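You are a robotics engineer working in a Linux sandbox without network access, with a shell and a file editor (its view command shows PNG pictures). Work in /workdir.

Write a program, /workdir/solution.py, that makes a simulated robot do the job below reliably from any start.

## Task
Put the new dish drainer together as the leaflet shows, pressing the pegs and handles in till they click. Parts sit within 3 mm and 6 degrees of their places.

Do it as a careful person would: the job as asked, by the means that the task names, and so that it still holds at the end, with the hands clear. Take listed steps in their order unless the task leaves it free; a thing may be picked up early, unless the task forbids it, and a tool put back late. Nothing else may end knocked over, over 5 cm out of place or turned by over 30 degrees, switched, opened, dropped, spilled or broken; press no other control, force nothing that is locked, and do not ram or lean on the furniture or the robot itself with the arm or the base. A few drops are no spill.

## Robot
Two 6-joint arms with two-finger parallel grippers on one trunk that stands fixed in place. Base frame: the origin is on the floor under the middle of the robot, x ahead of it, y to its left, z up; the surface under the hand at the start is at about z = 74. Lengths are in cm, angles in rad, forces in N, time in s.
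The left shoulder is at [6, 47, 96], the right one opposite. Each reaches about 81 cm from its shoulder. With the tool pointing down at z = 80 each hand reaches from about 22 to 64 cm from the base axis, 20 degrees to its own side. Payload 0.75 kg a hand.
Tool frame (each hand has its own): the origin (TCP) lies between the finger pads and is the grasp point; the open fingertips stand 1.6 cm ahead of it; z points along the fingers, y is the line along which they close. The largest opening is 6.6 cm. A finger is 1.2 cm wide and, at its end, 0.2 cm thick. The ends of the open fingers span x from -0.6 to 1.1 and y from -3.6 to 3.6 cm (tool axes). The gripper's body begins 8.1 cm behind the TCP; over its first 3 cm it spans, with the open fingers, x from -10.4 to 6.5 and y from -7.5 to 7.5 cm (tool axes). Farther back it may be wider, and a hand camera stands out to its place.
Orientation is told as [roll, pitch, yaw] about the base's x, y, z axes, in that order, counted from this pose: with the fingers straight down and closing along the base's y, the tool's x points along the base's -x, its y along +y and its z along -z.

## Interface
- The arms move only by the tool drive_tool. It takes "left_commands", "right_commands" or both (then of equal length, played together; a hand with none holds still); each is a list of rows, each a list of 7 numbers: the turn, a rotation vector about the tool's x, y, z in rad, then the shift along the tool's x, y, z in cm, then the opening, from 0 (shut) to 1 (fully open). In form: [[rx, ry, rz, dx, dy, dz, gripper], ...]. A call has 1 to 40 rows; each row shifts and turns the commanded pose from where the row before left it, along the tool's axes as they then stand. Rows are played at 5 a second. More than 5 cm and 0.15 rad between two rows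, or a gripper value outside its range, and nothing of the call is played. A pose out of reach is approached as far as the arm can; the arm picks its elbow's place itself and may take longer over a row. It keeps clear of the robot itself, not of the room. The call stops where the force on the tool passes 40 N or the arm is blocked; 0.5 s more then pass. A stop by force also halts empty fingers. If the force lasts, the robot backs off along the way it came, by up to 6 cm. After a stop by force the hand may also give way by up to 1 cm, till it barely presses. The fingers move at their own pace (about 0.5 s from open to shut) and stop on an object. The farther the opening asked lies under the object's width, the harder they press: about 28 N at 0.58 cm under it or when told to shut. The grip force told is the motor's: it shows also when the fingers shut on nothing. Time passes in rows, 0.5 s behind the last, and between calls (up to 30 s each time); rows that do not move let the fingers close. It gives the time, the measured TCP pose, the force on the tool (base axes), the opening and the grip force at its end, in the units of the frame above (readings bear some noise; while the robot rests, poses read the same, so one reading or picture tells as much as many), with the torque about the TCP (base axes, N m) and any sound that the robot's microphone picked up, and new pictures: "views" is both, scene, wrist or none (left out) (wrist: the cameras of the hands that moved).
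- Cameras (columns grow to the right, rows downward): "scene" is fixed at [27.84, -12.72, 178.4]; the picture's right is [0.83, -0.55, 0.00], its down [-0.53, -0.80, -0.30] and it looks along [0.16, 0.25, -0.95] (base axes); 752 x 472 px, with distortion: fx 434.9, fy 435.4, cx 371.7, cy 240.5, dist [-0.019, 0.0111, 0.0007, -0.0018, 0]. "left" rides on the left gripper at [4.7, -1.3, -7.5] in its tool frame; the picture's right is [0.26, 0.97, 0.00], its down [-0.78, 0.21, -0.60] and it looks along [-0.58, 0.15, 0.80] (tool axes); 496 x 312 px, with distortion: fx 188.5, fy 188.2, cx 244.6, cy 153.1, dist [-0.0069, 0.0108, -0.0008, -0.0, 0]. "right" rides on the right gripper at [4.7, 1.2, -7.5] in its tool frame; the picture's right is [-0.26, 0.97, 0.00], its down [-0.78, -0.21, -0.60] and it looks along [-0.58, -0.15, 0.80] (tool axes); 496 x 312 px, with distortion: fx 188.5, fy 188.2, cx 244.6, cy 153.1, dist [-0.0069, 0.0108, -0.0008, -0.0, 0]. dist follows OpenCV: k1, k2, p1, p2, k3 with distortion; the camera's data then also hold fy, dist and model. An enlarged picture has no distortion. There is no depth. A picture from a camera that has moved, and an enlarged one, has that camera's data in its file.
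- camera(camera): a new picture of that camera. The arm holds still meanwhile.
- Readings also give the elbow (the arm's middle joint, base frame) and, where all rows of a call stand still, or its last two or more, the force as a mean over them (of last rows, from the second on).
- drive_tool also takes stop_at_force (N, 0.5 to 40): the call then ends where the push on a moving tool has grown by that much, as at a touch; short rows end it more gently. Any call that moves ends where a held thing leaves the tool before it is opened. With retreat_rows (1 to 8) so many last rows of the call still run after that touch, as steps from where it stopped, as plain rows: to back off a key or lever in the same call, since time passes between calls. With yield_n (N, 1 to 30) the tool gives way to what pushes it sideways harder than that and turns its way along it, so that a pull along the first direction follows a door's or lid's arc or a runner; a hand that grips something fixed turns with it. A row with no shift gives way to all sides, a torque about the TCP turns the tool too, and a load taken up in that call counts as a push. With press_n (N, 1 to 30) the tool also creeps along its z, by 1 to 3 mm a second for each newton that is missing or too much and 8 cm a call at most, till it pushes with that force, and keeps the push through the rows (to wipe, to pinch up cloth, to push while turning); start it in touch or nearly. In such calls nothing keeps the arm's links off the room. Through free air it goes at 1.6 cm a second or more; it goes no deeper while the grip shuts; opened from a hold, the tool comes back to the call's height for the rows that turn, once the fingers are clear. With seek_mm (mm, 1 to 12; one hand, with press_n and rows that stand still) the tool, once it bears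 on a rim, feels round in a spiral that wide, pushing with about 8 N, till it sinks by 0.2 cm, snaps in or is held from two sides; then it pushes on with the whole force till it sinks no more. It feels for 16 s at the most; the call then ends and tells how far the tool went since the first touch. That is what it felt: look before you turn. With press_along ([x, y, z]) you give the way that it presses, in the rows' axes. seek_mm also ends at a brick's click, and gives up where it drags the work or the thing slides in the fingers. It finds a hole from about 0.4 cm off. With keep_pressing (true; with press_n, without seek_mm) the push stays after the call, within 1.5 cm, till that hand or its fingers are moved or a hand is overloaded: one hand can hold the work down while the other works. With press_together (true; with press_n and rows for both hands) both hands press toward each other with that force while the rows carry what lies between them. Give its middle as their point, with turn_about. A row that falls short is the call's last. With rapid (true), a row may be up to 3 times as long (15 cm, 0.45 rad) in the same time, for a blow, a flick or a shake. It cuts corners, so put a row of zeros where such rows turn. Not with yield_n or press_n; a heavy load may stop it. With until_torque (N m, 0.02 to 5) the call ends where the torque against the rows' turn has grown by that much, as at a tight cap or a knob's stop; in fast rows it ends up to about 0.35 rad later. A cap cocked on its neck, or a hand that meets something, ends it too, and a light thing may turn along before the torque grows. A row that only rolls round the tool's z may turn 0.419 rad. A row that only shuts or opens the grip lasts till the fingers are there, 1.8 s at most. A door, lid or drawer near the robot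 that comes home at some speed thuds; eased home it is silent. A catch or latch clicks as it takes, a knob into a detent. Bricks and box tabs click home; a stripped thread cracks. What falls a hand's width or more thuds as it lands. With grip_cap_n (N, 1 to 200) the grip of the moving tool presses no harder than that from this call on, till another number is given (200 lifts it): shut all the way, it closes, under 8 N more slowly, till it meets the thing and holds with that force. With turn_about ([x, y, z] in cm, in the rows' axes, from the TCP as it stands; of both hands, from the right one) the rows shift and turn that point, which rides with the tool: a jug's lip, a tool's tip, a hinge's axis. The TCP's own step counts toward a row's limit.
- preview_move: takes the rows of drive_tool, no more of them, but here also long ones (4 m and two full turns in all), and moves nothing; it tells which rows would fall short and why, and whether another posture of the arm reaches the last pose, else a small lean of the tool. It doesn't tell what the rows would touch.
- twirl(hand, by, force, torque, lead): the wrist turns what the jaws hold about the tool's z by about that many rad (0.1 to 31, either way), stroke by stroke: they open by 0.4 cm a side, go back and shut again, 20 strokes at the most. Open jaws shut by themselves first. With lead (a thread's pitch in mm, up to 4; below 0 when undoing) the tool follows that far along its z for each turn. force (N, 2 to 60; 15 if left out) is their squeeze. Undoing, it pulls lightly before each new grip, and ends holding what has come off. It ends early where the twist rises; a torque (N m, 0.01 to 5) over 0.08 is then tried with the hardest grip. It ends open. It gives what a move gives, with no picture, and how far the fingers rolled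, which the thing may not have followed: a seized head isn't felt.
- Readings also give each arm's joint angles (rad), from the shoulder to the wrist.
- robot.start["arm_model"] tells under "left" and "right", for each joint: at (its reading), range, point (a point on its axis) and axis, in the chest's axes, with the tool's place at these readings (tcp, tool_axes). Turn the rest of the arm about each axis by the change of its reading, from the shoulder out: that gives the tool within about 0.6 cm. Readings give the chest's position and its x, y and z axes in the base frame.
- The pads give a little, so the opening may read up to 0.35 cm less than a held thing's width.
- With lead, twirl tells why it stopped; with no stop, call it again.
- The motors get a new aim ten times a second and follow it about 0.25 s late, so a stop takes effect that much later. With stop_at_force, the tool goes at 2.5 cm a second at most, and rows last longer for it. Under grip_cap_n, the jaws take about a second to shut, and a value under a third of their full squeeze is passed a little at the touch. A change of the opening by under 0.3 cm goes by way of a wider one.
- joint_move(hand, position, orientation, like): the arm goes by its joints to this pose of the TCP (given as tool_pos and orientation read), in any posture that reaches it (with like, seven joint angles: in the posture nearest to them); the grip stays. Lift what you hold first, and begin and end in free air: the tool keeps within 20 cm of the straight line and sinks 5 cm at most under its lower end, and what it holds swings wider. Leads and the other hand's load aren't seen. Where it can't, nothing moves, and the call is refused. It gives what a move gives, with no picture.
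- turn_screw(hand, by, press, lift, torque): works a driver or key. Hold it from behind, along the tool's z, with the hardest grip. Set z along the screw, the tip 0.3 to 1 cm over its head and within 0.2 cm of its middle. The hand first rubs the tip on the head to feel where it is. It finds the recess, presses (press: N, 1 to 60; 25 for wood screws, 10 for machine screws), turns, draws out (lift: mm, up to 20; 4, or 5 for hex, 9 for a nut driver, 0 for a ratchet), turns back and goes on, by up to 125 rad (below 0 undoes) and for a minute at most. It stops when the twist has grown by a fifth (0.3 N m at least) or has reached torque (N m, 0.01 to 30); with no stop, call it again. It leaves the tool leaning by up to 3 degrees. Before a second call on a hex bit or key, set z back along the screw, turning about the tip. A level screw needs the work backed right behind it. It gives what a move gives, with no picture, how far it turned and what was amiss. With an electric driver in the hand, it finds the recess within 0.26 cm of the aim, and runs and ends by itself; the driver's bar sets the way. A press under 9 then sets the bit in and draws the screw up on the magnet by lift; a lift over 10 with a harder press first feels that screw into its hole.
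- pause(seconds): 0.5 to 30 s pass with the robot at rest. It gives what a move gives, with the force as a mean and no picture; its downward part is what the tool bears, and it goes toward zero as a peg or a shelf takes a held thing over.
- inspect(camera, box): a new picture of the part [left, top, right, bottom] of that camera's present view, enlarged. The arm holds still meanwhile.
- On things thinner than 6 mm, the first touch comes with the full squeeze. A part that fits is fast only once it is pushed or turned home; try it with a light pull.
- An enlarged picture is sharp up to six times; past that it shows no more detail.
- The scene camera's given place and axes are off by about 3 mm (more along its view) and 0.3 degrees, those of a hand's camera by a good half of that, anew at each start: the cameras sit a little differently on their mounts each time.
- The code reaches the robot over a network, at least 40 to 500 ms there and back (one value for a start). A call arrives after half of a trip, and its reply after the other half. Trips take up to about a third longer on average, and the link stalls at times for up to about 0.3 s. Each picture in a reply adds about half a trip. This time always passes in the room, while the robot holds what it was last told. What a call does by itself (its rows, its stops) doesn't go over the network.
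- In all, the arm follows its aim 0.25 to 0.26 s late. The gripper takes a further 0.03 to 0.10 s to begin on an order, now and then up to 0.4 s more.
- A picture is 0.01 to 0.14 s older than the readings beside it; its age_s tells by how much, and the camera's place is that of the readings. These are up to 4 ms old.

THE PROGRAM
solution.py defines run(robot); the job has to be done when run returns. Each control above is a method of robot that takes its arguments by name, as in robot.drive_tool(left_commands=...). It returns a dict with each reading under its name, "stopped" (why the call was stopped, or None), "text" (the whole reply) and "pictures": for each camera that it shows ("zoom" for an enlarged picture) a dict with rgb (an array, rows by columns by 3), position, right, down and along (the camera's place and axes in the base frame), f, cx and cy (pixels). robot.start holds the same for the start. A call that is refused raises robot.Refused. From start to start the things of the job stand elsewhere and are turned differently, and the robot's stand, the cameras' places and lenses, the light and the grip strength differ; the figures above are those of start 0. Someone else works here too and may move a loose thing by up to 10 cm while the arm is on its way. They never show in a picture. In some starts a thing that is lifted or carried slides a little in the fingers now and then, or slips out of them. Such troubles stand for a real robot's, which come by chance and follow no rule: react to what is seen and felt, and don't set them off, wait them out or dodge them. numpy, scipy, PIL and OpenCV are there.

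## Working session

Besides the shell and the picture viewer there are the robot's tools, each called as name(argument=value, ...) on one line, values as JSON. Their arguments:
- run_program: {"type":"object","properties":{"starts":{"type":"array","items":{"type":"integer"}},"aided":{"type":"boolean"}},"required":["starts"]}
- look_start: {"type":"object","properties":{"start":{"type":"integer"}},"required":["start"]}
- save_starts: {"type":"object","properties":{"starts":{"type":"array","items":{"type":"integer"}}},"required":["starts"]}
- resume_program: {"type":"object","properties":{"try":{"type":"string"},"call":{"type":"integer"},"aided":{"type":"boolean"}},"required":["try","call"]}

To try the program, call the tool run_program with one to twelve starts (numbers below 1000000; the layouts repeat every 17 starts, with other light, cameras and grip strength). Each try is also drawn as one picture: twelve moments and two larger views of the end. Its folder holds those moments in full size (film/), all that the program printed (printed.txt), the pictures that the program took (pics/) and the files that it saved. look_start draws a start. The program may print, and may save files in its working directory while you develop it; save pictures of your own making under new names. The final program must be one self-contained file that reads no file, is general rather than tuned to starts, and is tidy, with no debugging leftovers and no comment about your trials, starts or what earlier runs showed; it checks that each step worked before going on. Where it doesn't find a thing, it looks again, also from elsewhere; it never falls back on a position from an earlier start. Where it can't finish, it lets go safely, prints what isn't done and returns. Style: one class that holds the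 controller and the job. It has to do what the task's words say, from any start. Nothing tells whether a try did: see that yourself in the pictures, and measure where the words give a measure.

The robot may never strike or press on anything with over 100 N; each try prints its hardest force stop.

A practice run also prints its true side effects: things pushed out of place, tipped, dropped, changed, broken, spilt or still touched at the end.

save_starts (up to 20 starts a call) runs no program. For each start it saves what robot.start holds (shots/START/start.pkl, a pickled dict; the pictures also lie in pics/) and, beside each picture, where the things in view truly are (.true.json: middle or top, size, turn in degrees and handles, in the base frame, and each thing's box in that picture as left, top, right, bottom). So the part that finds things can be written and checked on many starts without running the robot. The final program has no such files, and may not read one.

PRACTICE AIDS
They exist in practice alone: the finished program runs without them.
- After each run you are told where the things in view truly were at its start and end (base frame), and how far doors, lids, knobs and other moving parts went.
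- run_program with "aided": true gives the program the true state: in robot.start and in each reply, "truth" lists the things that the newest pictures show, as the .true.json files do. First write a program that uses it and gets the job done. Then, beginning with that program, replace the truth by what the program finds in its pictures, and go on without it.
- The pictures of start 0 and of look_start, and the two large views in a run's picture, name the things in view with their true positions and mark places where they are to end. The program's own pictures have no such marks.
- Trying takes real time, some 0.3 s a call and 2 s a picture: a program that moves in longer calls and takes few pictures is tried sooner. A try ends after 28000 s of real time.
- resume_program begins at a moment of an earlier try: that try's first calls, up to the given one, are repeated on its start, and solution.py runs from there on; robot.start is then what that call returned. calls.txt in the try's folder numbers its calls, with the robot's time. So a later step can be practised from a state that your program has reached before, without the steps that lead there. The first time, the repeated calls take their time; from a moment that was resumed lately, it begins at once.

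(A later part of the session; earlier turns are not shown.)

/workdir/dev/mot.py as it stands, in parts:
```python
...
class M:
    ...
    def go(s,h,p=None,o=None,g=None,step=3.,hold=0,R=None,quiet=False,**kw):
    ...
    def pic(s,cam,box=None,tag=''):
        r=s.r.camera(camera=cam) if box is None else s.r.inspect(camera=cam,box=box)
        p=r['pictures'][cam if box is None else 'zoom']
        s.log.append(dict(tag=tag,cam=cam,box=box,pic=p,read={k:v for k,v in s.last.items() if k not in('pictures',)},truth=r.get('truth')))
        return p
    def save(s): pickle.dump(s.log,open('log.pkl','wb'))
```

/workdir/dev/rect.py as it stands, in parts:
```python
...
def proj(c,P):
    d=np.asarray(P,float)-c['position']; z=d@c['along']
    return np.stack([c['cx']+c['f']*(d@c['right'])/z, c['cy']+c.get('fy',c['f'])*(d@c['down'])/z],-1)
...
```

View /workdir/a.png

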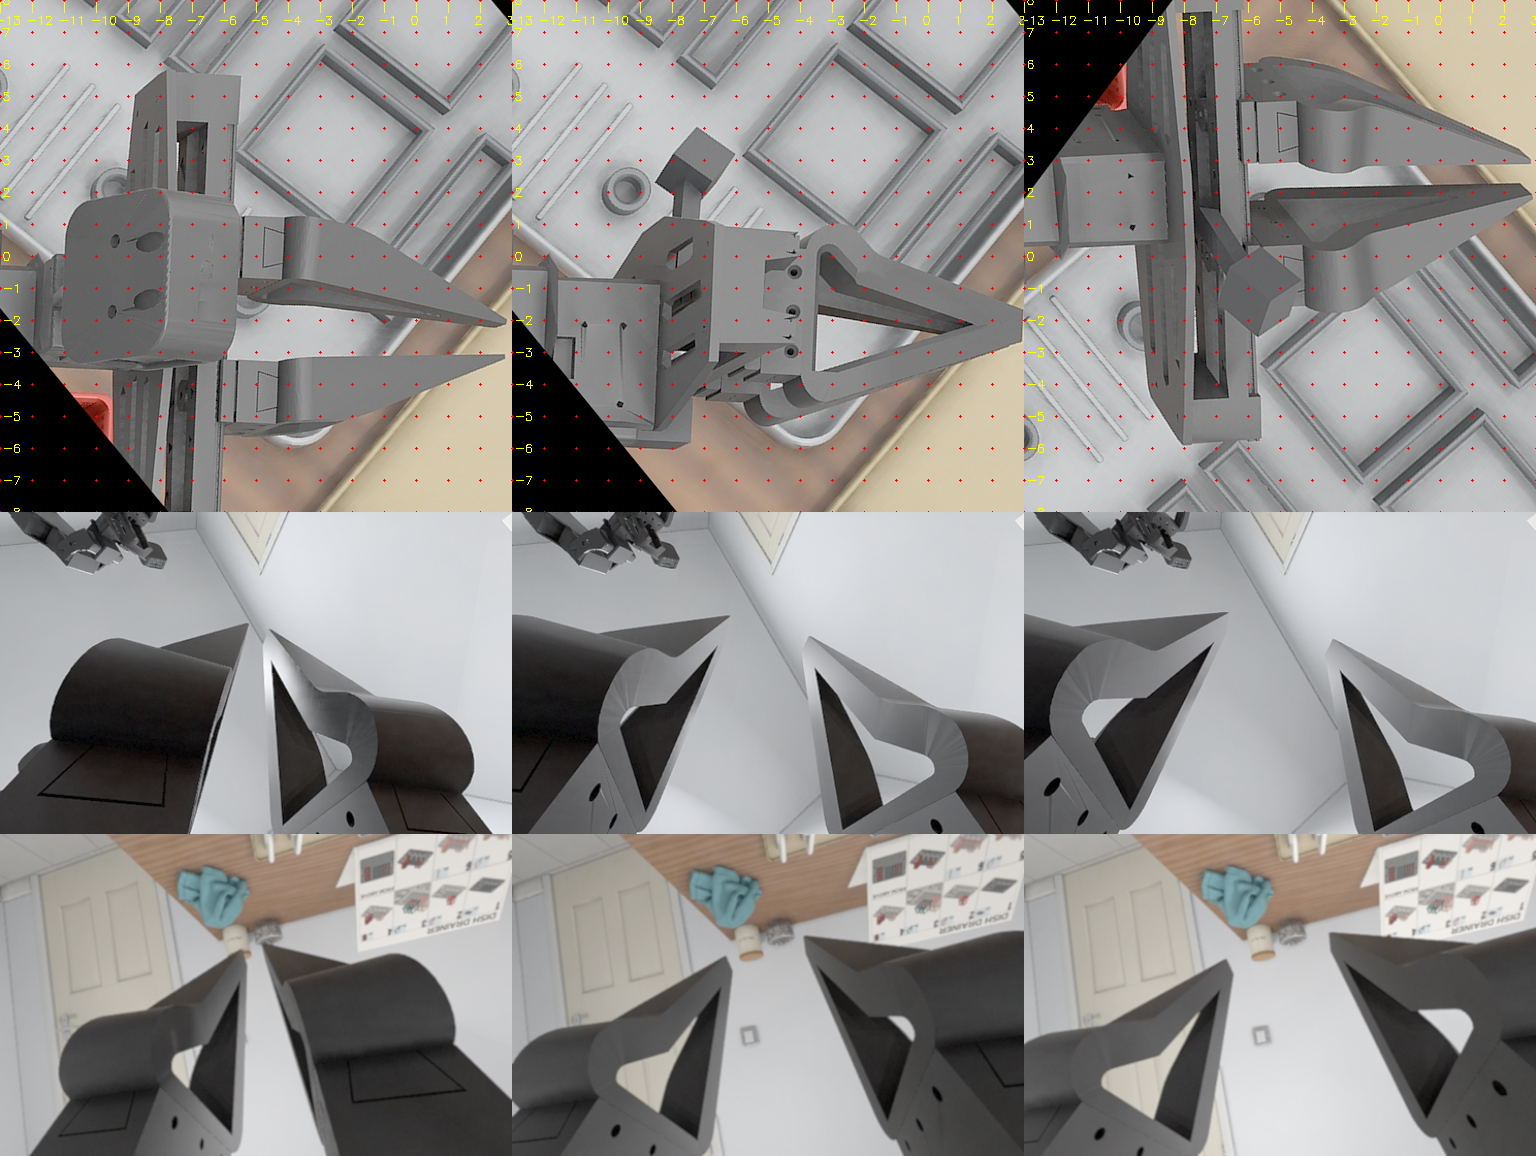

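```bash
cd /workdir; cat > dev/a_geom.py <<'EOF'
import math
from types import SimpleNamespace

import cv2
import numpy as np
from scipy.spatial.transform import Rotation

# ---------------------------------------------------------------- rigid motions

UP = np.array([0.0, 0.0, 1.0])
TOOL_DOWN = np.diag([-1.0, 1.0, -1.0, 1.0])


def pose(place=(0, 0, 0), turn=(0, 0, 0)):
    """4 x 4 pose from a place and a rotation vector."""
    T = np.eye(4)
    T[:3, :3] = cv2.Rodrigues(np.asarray(turn, float))[0]
    T[:3, 3] = place
    return T


def flat(x, y, z, yaw=0.0):
    return pose((x, y, z), (0, 0, yaw))


def inverse(T):
    out = np.eye(4)
    out[:3, :3] = T[:3, :3].T
    out[:3, 3] = -T[:3, :3].T @ T[:3, 3]
    return out


def carry(T, points):
    return np.asarray(points, float) @ T[:3, :3].T + T[:3, 3]


def turn_of(T):
    return Rotation.from_matrix(T[:3, :3]).as_rotvec()


def yaw_of(T):
    return math.atan2(T[1, 0], T[0, 0])


def tilt_of(T):
    return math.acos(min(1.0, max(-1.0, T[2, 2])))


def wrap(angle, period=2 * math.pi):
    return (angle + period / 2) % period - period / 2


def unit(v):
    return v / np.maximum(np.linalg.norm(v, axis=-1, keepdims=True), 1e-9)


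def moved(T, step):
    """T shifted by step[:3] and turned about its own origin by step[3:], in the outer axes."""
    out = pose(T[:3, 3] + step[:3], step[3:])
    out[:3, :3] = out[:3, :3] @ T[:3, :3]
    return out


def step_between(A, B):
    """The step with which moved() takes A to B."""
    return np.r_[B[:3, 3] - A[:3, 3], turn_of(B @ inverse(A))]


def lifted(T, height):
    return moved(T, np.array([0, 0, height, 0, 0, 0.0]))


EOF
cat > dev/b_model.py <<'EOF'
# ---------------------------------------------------------------- shapes

# An edge is sought in one of these picture channels.
LIGHT, RED, TEAL, GLOW = range(4)
# Shades of faces, darkest first; only their order counts.
WALL, TOP, FLOOR, BRIM = 1, 2, 3, 4


def ring(hx, hy, radius, spacing):
    """Points and outward normals round a rounded rectangle of these half sizes."""
    points, normals = [], []
    for k in range(4):
        along, out = (hx, hy) if k % 2 else (hy, hx)
        n = np.array([math.cos(k * math.pi / 2), math.sin(k * math.pi / 2)])
        t = np.array([-n[1], n[0]])
        half = along - radius
        if half > 0.05:
            count = max(2, round(2 * half / spacing))
            for s in (np.arange(count) + 0.5) / count * 2 - 1:
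                points.append(out * n + s * half * t)
                normals.append(n)
        if radius > 0.05:
            count = max(4, round(radius * math.pi / 2 / spacing))
            for a in (np.arange(count) + 0.5) / count * math.pi / 2:
                m = math.cos(a) * n + math.sin(a) * t
                points.append((out - radius) * n + half * t + radius * m)
                normals.append(m)
    pad = np.zeros((len(points), 1))
    return np.hstack([points, pad]), np.hstack([normals, pad])


def swept(size, profile, at=(0, 0), outline=None, crease=LIGHT, spacing=0.4):
    """Edge samples of a cross-section swept round a rounded rectangle.

    profile: corners (inset, height, shade of the face that follows), from the outside inward.
    The first and the last one only give the direction of the faces beside them.
    A row of the result: point, tangent, two face normals, the two ways off the edge along these
    faces, their shades, convex or not, channel of the outline (-1: by shade), channel of the crease.
    """
    rows = []
    for before, (inset, z, shade), after in zip(profile, profile[1:], profile[2:]):
        points, n = ring(size[0] - inset, size[1] - inset, max(size[2] - inset, 0), spacing)
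        a = unit(np.array([inset - before[0], z - before[1]]))
        b = unit(np.array([after[0] - inset, after[1] - z]))
        tags = [before[2], shade, a[0] * b[1] < a[1] * b[0], -1 if outline is None else outline, crease]
        rows.append(np.hstack([points + [at[0], at[1], z], np.cross(UP, n),
                               a[1] * n + a[0] * UP, b[1] * n + b[0] * UP,
                               a[0] * n - a[1] * UP, b[1] * UP - b[0] * n, np.tile(tags, (len(n), 1))]))
    return np.vstack(rows)


def rod(path, radius, channel, spacing=0.25):
    """Samples along a round rod: centre, tangent, radius, channel of its outline."""
    path = np.asarray(path, float)
    run = np.r_[0, np.cumsum(np.linalg.norm(np.diff(path, axis=0), axis=1))]
    marks = np.linspace(0, run[-1], max(3, round(run[-1] / spacing)))
    centres = np.column_stack([np.interp(marks, run, path[:, k]) for k in range(3)])
    return np.hstack([centres, unit(np.gradient(centres, axis=0)), np.tile([radius, channel], (len(marks), 1))])


def block(hx, hy, radius, low, high):
    """Corners of a convex upright block."""
    rim = ring(hx, hy, max(radius, 0.06), 50)[0]
    return np.vstack([rim + low * UP, rim + high * UP])


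def walls(size, thick, high, at=(0, 0)):
    """The four walls round a rectangle as boxes (low corner, high corner)."""
    hx, hy = size[:2]
    spans = [(-hx, -hy, thick - hx, hy), (hx - thick, -hy, hx, hy), (-hx, -hy, hx, thick - hy), (-hx, hy - thick, hx, hy)]
    return [[x0 + at[0], y0 + at[1], 0, x1 + at[0], y1 + at[1], high] for x0, y0, x1, y1 in spans]


def shape(edges=(), rods=(), blocks=(), boxes=()):
    return SimpleNamespace(edges=np.vstack([np.zeros((0, 23)), *edges]), rods=np.vstack([np.zeros((0, 8)), *rods]),
                           blocks=list(blocks), boxes=np.reshape(boxes, (-1, 6)))


def dish_shape(size, high, sockets, D):
    """A shallow dish with a rim, and with sockets (place, half sizes, wall, bevel) on its floor."""
    rim = [(0, 0, TOP), (0, high, BRIM), (D['rim'], high, TOP), (D['rim'], FLOOR_Z, FLOOR)]
    edges, boxes = [swept(size, rim, outline=LIGHT)], walls(size, D['rim'], high)
    for at, half, wall, bevel in sockets:
        profile = [(-1, FLOOR_Z, FLOOR), (0, FLOOR_Z, WALL), (0, D['mouth'], TOP), (wall - bevel, D['mouth'], TOP),
                   (wall, D['mouth'] - bevel*D['steep'], WALL), (wall, FLOOR_Z, FLOOR), (wall + 0.1, FLOOR_Z, FLOOR)]
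        edges.append(swept(half, profile, at))
        if half[2] == 0:
            boxes += walls(half, wall, D['mouth'] - bevel, at)
    return shape(edges, boxes=boxes)


def base_shape(D):
    sockets = [((D['h0'] + D['hp'] * k, D['hv']), (D['sw'], D['hl'], 0), D['wall'], D['bevel']) for k in range(6)]
    sockets += [((D['cu'], v), (D['cw'], D['cw'], 0), D['wall'], D['bevel']) for v in (D['cv0'], D['cv1'])]
    sockets += [((u, 0), (D['sw'], D['gl'], 0), D['wall'], D['bevel']) for u in (-D['gu'], D['gu'])]
    sockets += [((D['pp'] * k, D['pv']), (D['pr'],) * 3, D['pwall'], D['bevel']) for k in (-1.5, -0.5, 0.5, 1.5)]
    out = dish_shape((D['bx'], D['by'], D['br']), D['bh'], sockets, D)
    return out


def hoop_tray_shape(D):
    sockets = [((x, y), (D['tl'], D['tw'], 0), D['twall'], D['bevel']) for x in (-7, 7) for y in (-7, 0, 7)]
    return dish_shape((14.5, 11.5, D['br']), 1.6, sockets, D)


def peg_tray_shape(D):
    sockets = [((6, y), (D['tl'] - 1.2, D['tw'], 0), D['twall'], D['bevel']) for y in (-2, -8)]
    sockets += [((-10.5, y), (D['tr'],) * 3, D['twall'], D['bevel']) for y in (-7.5, -2.5, 2.5, 7.5)]
    return dish_shape((14.5, 11.5, D['br']), 1.6, sockets, D)


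def arch_shape(length, height, foot, radius, spread, shoulder, bend, channel):
    """A hoop or a handle: a bent rod on a bar. It runs along x; the origin is under the bar's middle."""
    start, corner = np.array([spread, 0, foot]), np.array([shoulder, 0, height - radius])
    a, b = corner + bend * unit(start - corner), corner - [bend, 0, 0]
    half = [start] + [(1 - s) ** 2 * a + 2 * s * (1 - s) * corner + s * s * b for s in np.linspace(0, 1, 7)]
    path = half + [p * [-1, 1, 1] for p in half[::-1]]
    size = (length / 2, 0.6, 0)
    bar = swept(size, [(0.4, 0, TOP), (0.15, 0, TOP), (0, 0.15, TOP), (0, foot, TOP), (0.4, foot, TOP)], outline=channel, spacing=0.25)
    return shape([bar], [rod(path, radius, channel)], [block(*size, 0.1, foot)])


def peg_shape(D):
    r, c = D['shaft'], D['collar']
    profile = [(c - 0.2, D['c0'], TOP), (0, D['c0'], TOP), (0, D['c1'], TOP), (c - r, D['c2'], TOP)]
    collar = swept((c, c, c), profile, outline=LIGHT, spacing=0.15)
    cap = swept((r, r, r), [(0, 5, TOP), (0, 9.4 - D['cap'], TOP), (0.3 * D['cap'], 9.4 - 0.3 * D['cap'], TOP), (D['cap'], 9.4, TOP), (r, 9.4, TOP)],
                outline=LIGHT, spacing=0.15)
    return shape([collar, cap], [rod([(0, 0, D['c2']), (0, 0, 8.9)], r, LIGHT)], [block(c, c, c, D['c0'], D['c1']), block(0.45, 0.45, 0.45, 0, 1)])


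def cup_shape(D):
    h, r, w = D['cup'], D['cupr'], D['cupw']
    profile = [(0.4, 0, WALL), (0.15, 0, WALL), (0, 0.15, WALL), (0, D['cuph'], TOP), (w, D['cuph'], WALL), (w, 5, WALL)]
    corners = [rod([(x, y, 0.3), (x, y, 9.3)], r, RED) for x in (r - h, h - r) for y in (r - h, h - r)]
    return shape([swept((h, h, r), profile, outline=RED, crease=GLOW, spacing=0.25)], corners, [block(h, h, r, 0.1, 9.5)])


FLOOR_Z = 0.4
D0 = dict(rim=0.28, mouth=1.4, steep=1.0, h0=-11.8, hp=2.9, hv=4.2, sw=0.97, hl=5.57, wall=0.32, bevel=0.17, cu=9.5, cw=3.0, cv0=0.2, cv1=7.2,
          gl=4.37, gu=15.2, pp=7.2, pv=-7.2, pr=0.92, pwall=0.42, bx=17, by=11.5, br=1.7, bh=2.4,
          tl=5.65, tw=1.05, twall=0.3, tr=0.9, shaft=0.7, collar=0.9, c0=1.0, c1=1.3, c2=1.9, cap=0.35,
          cup=2.6, cupr=0.6, cupw=0.25, cuph=9.45,
          foot=1.2, hr=0.45, hs=4.6, hsh=2.6, hsh2=2.6, hb=0.8, gr=0.55, gs=3.2, gsh=2.2, gb=0.8, gfoot=1.2)


def make_shapes(D):
    return dict(base=base_shape(D), hoop_tray=hoop_tray_shape(D), peg_tray=peg_tray_shape(D),
                tall=arch_shape(10.4, 9.3, D['foot'], D['hr'], D['hs'], D['hsh'], D['hb'], RED),
                low=arch_shape(10.4, 6.5, D['foot'], D['hr'], D['hs'], D['hsh2'], D['hb'], TEAL),
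                handle=arch_shape(8, 6.5, D['gfoot'], D['gr'], D['gs'], D['gsh'], D['gb'], LIGHT),
                peg=peg_shape(D), cup=cup_shape(D))


SHAPES = make_shapes(D0)

EOF
cat > dev/c_vision.py <<'EOF'
# ---------------------------------------------------------------- pictures


def make_view(picture):
    """An undistorted picture with its camera's pose and the channels in which edges are sought."""
    T = np.eye(4)
    T[:3, :3] = Rotation.from_matrix(np.column_stack([picture[k] for k in ("right", "down", "along")])).as_matrix()
    T[:3, 3] = picture["position"]
    rgb = picture["rgb"].astype(np.float32)
    r, g, b = cv2.split(rgb)
    channels = [np.log(0.4 * g + 0.6 * b + 30),
                1.5 * np.clip((r - g) / (r + g + 20), 0.1, 0.6),
                1.5 * np.clip((g - r) / (r + g + 20), 0.0, 0.5),
                np.log(r + 30)]
    return SimpleNamespace(T=T, f=picture["f"], centre=np.array([picture["cx"], picture["cy"]]), rgb=rgb,
                           channels=channels, slopes={}, hidden=np.zeros(r.shape, np.uint8))


def slopes(view, blur):
    """Gradients (channel, row, column, 2) of the view at this blur, scaled to the height of a step."""
    if blur not in view.slopes:
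        soft = [cv2.GaussianBlur(c, (0, 0), blur) for c in view.channels]
        gain = 2.5 * math.hypot(blur, 0.9) / 8
        view.slopes[blur] = np.stack([np.dstack([cv2.Sobel(c, -1, 1, 0), cv2.Sobel(c, -1, 0, 1)]) for c in soft]) * gain
    return view.slopes[blur]


def project(view, points):
    """Pixels and depths of points."""
    q = (np.asarray(points, float) - view.T[:3, 3]) @ view.T[:3, :3]
    depth = np.maximum(q[..., 2], 0.5)
    return view.centre + view.f * q[..., :2] / depth[..., None], depth


def lookup(image, pixels, outside=0):
    """The image's values at the nearest pixels."""
    x, y = np.rint(np.clip(pixels, -1, 9999)).astype(int).T
    inside = (x >= 0) & (y >= 0) & (x < image.shape[1]) & (y < image.shape[0])
    return np.where(inside, image[np.where(inside, y, 0), np.where(inside, x, 0)], outside).T


def paint_hull(mask, pixels):
    corners = np.rint(np.clip(pixels, -8000, 8000) * 8).astype(np.int32)
    cv2.fillConvexPoly(mask, cv2.convexHull(corners), 1, shift=3)


def silhouette(view, kind, T):
    mask = np.zeros_like(view.hidden)
    form = SHAPES[kind]
    for corners in form.blocks:
        pixels, depth = project(view, carry(T, corners))
        if depth.min() > 1:
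            paint_hull(mask, pixels)
    if len(form.rods):
        centres = carry(T, form.rods[:, :3])
        across = unit(np.cross(centres - view.T[:3, 3], view.T[:3, 1]))
        other = unit(np.cross(across, centres - view.T[:3, 3]))
        angles = np.arange(12)[:, None, None] * math.pi / 6
        pixels, depth = project(view, centres + form.rods[:, 6:7] * (np.cos(angles) * across + np.sin(angles) * other))
        for k in np.flatnonzero(depth.min(axis=0) > 1):
            paint_hull(mask, pixels[:, k])
    return mask


def grown(mask, pixels):
    size = 2 * max(1, round(pixels)) + 1
    return cv2.dilate(mask, np.ones((size, size), np.uint8))


def edges_of(view, kind, T, hidden=None, above=-1.0):
    """The edges that a thing at T shows in the view: point, tangent, way to the brighter side (own axes), channel."""
    form = SHAPES[kind]
    eye = carry(inverse(T), view.T[:3, 3])
    e = form.edges
    sight = unit(eye - e[:, :3])
    first, second = (e[:, 6:9] * sight).sum(1) > 0.06, (e[:, 9:12] * sight).sum(1) > 0.06
    both, outline = first & second, (first != second) & (e[:, 20] > 0)
    contrast = np.where(both, e[:, 18] - e[:, 19], np.where(e[:, 21] >= 0, 1, np.where(first, e[:, 18], e[:, 19]) - FLOOR))
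    side = np.where(first[:, None], e[:, 12:15], e[:, 15:18]) * np.sign(contrast)[:, None]
    channel = np.where(both, e[:, 22], np.maximum(e[:, 21], LIGHT))
    rows = [np.column_stack([e[:, :6], side, channel, outline])[(both | outline) & (contrast != 0)]]
    r = form.rods
    sight = unit(eye - r[:, :3])
    across = np.cross(r[:, 3:6], sight)
    seen = np.linalg.norm(across, axis=1) > 0.12
    for sign in (-1, 1):
        out = sign * unit(across)
        rows.append(np.column_stack([r[:, :3] + r[:, 6:7] * out, r[:, 3:6], -out, r[:, 7], np.ones(len(r))])[seen])
    rows = np.vstack(rows)
    pixels, normals, depth = edge_pixels(view, rows, T)
    covered = view.hidden if hidden is None else view.hidden | hidden
    keep = (lookup(covered, pixels + 3 * normals, 1) == 0) & (lookup(covered, pixels - 3 * normals, 1) == 0)
    keep &= (depth > 2) & (rows[:, 2] > above)
    if form.blocks:
        keep &= (rows[:, 10] == 0) | (lookup(silhouette(view, kind, T), pixels - 2.5 * normals) == 0)
    rows = rows[keep]
    if len(form.boxes):
        ray = eye - rows[:, None, :3]
        ray[np.abs(ray) < 1e-6] = 1e-6
        a, b = (form.boxes[:, :3] + 0.04 - rows[:, None, :3]) / ray, (form.boxes[:, 3:] - 0.04 - rows[:, None, :3]) / ray
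        enter, leave = np.minimum(a, b).max(2), np.maximum(a, b).min(2)
        rows = rows[~((enter < leave) & (enter > 0)).any(1)]
    return rows


def edge_pixels(view, rows, T):
    """Pixels of the edges, their normals in the picture (toward the brighter side) and their depths."""
    points = carry(T, rows[:, :3])
    pixels, depth = project(view, points)
    along = project(view, points + 0.02 * rows[:, 3:6] @ T[:3, :3].T)[0] - pixels
    side = project(view, points + 0.02 * rows[:, 6:9] @ T[:3, :3].T)[0] - pixels
    normals = unit(along[:, ::-1] * [1, -1])
    return pixels, normals * np.where((normals * side).sum(1) < 0, -1, 1)[:, None], depth


def match_edges(view, rows, T, reach):
    """For each edge: its pixel, its normal, the way along that to the best edge in the picture, and that one's weight."""
    pixels, normals, _ = edge_pixels(view, rows, T)
    blur = 2.0 if reach > 7 else 1.0
    ways = np.arange(-math.ceil(reach) - 1, math.ceil(reach) + 2)
    probes = (pixels[:, None] + ways[None, :, None] * normals[:, None]).astype(np.float32)
    found = np.zeros(probes.shape, np.float32)
    for channel in np.unique(rows[:, 9]).astype(int):
        mine = rows[:, 9] == channel
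        found[mine] = cv2.remap(slopes(view, blur)[channel], probes[mine], None, cv2.INTER_LINEAR)
    rise = (found * normals[:, None]).sum(2)
    straight = rise > 0.88 * np.linalg.norm(found, axis=2)
    left, mid, right = rise[:, :-2], rise[:, 1:-1], rise[:, 2:]
    worth = np.clip((mid - 0.03) / 0.12, 0, 1) * straight[:, 1:-1] * (mid >= left) * (mid > right)
    best = np.argmax(worth * np.sqrt(np.clip(mid, 0, 0.6)) * np.exp(-(ways[1:-1] / reach) ** 2), axis=1)
    k = np.arange(len(rows)), best
    fine = 0.5 * (left[k] - right[k]) / np.minimum(left[k] - 2 * mid[k] + right[k], -1e-6)
    return pixels, normals, ways[1:-1][best] + np.clip(fine, -0.5, 0.5), worth[k]


def edge_rates(view, rows, T, normals, pivot):
    """How far each edge moves along its normal for a shift, and a turn about the pivot (outer axes)."""
    points = carry(T, rows[:, :3])
    pixels, depth = project(view, points)
    slant = ((pixels - view.centre) * normals).sum(1) / view.f
    rate = np.column_stack([normals, -slant]) @ view.T[:3, :3].T * (view.f / depth)[:, None]
    return np.hstack([rate, np.cross(points - pivot, rate)])


def refine(view, rows, T, prior, spread, reaches):
    """Moves T till its edges lie on the picture's. prior: the expected pose's frame (T's own at that pose, pivot) and spread."""
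    expected, frame = prior
    axes = np.kron(np.eye(2), frame[:3, :3])
    stiffness = axes @ np.diag(1 / np.square(spread)) @ axes.T
    offset = inverse(expected) @ frame
    for reach in reaches:
        _, normals, way, weight = match_edges(view, rows, T, reach)
        here = T @ offset
        rates, gone = edge_rates(view, rows, T, normals, here[:3, 3]), step_between(frame, here)
        step, scale = np.zeros(6), max(0.7, reach / 4)
        for soft in (2.0, 1.4, 1.0, 1.0):
            w = weight / (1 + ((way - rates @ step) / (soft * scale)) ** 2) ** 2 / (2.5 * scale) ** 2
            step = np.linalg.solve(rates.T * w @ rates + stiffness, rates.T * w @ way - stiffness @ gone)
        T = moved(here, step) @ inverse(offset)
    return T


def agreement(view, rows, T):
    """The share of the edges that the picture shows in their places."""
    if len(rows) < 12:
        return 0.0
    _, _, way, weight = match_edges(view, rows, T, 2.5)
    return float(np.mean(np.sqrt(weight) * np.exp(-(way / 1.5) ** 2)))


EOF
cat > dev/util.py <<'EOF'
import os,sys,pickle,json,glob
HERE=os.path.dirname(os.path.abspath(__file__))
def load(*names):
    ns={}
    for n in names:
        p=os.path.join(HERE,n); exec(compile(open(p).read(),p,'exec'),ns)
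    return ns
import numpy as np, cv2
np.set_printoptions(precision=3,suppress=True,linewidth=200)
def readpic(png):
    p=json.load(open(png[:-4]+'.json')); p={k:(np.array(v) if isinstance(v,list) else v) for k,v in p.items()}
    p['rgb']=cv2.imread(png)[:,:,::-1].copy(); return p
def draw(S,view,items,scale=2,gamma=0.8):
    im=cv2.resize((255*(view.rgb/255.)**gamma).astype(np.uint8)[:,:,::-1],None,fx=scale,fy=scale,interpolation=cv2.INTER_CUBIC).copy()
    for rows,T in items:
        if not len(rows): continue
        px,n,way,w=S['match_edges'](view,rows,T,2.5)
        for p,nn,a,b in zip(px,n,way,w):
            q=(p+0.5)*scale-0.5; t=nn[::-1]*[1,-1]*1.5
            col=(0,255,0) if b>0.2 and abs(a)<1.2 else (255,0,255)
            cv2.line(im,tuple(np.rint((q-t)*8).astype(int)),tuple(np.rint((q+t)*8).astype(int)),col,1,cv2.LINE_AA,3)
    return im
EOF
cat > dev/t1.py <<'EOF'
from util import *
S=load('a_geom.py','b_model.py','c_vision.py'); globals().update(S)
import time
L=pickle.load(open('runs/005_start7/log.pkl','rb'))
T0=flat(54.2,14.2,74,np.radians(-89))
out=[]
T=T0
for i in (1,2,3):
    v=make_view(L[i]['pic'])
    t=time.time()
    for k in range(2):
        rows=edges_of(v,'base',T)
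        T=refine(v,rows,T,(T0,T0),[1,1,.3,.01,.01,.05],[12,8,5,3] if i==1 and k==0 else [4,3,2])
    print(i,step_between(T0,T),agreement(v,rows,T),len(rows),time.time()-t)
    out.append(draw(S,v,[(rows,T)]))
cv2.imwrite('a.png',np.vstack(out[1:]))
EOF
python3 dev/t1.py
```

```text
1 [-0.128 -0.394  0.276 -0.001 -0.006  0.001] 0.5813208695073833 2161 0.9924101829528809
2 [-0.075 -0.408  0.166  0.007 -0.004  0.006] 0.4128343265103434 821 0.05240297317504883
3 [-0.038 -0.431  0.092 -0.004  0.002 -0.   ] 0.43400437724682234 651 0.14724183082580566
```

View /workdir/a.png

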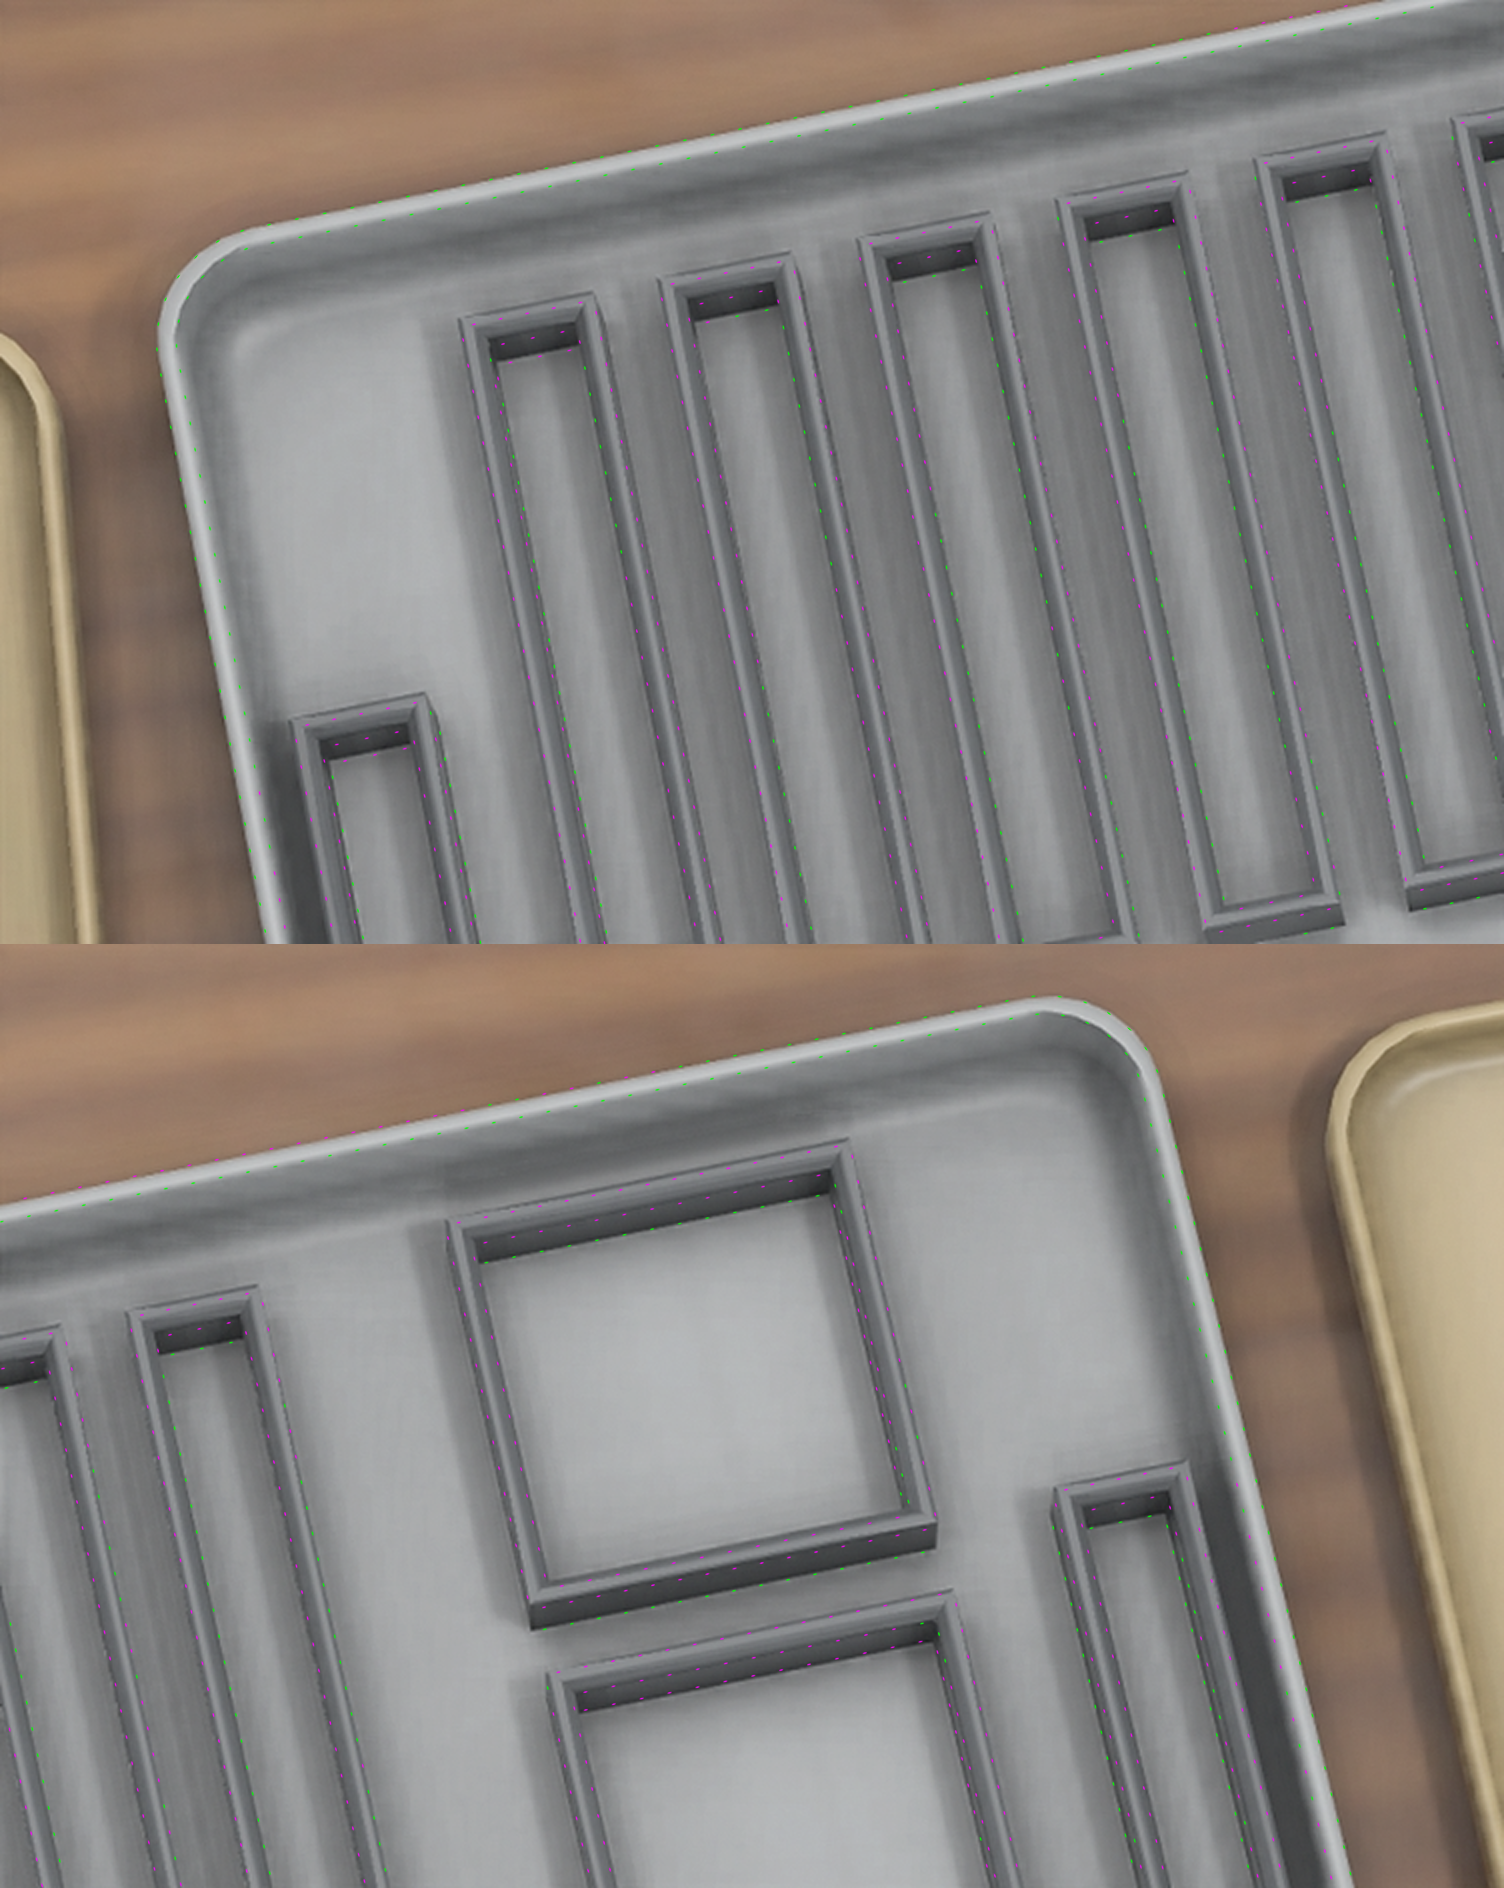

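```bash
cd /workdir; cat dev/mot.py > solution.py; cat >> solution.py <<'EOF'
def proj(c,P):
    d=np.array(P)-c['position']; z=d@c['along']
    return c['cx']+c['f']*(d@c['right'])/z, c['cy']+c['f']*(d@c['down'])/z, c['f']/z
def run(robot):
    m=M(robot)
    c=robot.start['pictures']['scene']
    for h,s in(('left',1),('right',-1)):
        m.go(h,[25,s*25,108],[0,0,-s*0.5]); m.go(h,[12,s*20,106],[0,0,-s*1.2])
    m.pic('scene',[0,0,752,472],'full')
    T=m.log[-1]['truth']
    def zoom(P,half,tag):
        u,v,k=proj(c,P); a=half*k
        m.pic('scene',[max(0,int(u-a*1.59)),max(0,int(v-a)),min(752,int(u+a*1.59)),min(472,int(v+a))],tag)
    g=lambda n:[np.array(t['centre']) for t in T if n in t['name']]
    zoom(g('base')[0],17,'base')
    zoom(np.mean(g('hoop')[:6],0),15,'hoops')
    zoom(np.mean(g('tumbler')+g('handle')*2,0),15,'pegs')
    zoom(np.mean(g('tumbler'),0),9,'pegz')
    zoom(np.mean(g('handle'),0),8,'handlez')
    for p in g('cup'): zoom(p,8,'cup')
    b=g('base')[0]
    m.go('left',[25,25,108],[0,0,-0.5])
    p=np.array([b[0]-8,b[1]+8,90])
    for d,o in (([0,0,2],[0,0,0]),([3,-3,0],[0,-0.3,-0.8]),([0,3,0],[0,0,-1.5])):
        m.go('left',p+d,o,g=0.15,hold=2); m.pic('left',[100,0,396,186],'wbase')
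    p=np.mean(g('hoop')[:6],0); p[2]=93
    for d,o in (([-7,0,0],[0,0,0]),([2,3,0],[0,-0.2,0.8])):
        m.go('left',p+d,o,g=0.8,hold=2); m.pic('left',[100,0,396,186],'whoops')
    m.go('right',[25,-25,108],[0,0,0.5])
    p=np.mean(g('tumbler'),0); p[2]=92
    m.go('right',p+[0,-3,0],[0,0,1.],g=0.8,hold=2); m.pic('right',[100,0,396,186],'wpegs')
    p=np.mean(g('handle'),0); p[2]=90
    m.go('right',p+[-2,-3,0],[0,0,0.7],g=0.8,hold=2); m.pic('right',[100,0,396,186],'wpegs')
    m.save()
EOF
```

```text
(no output)
```

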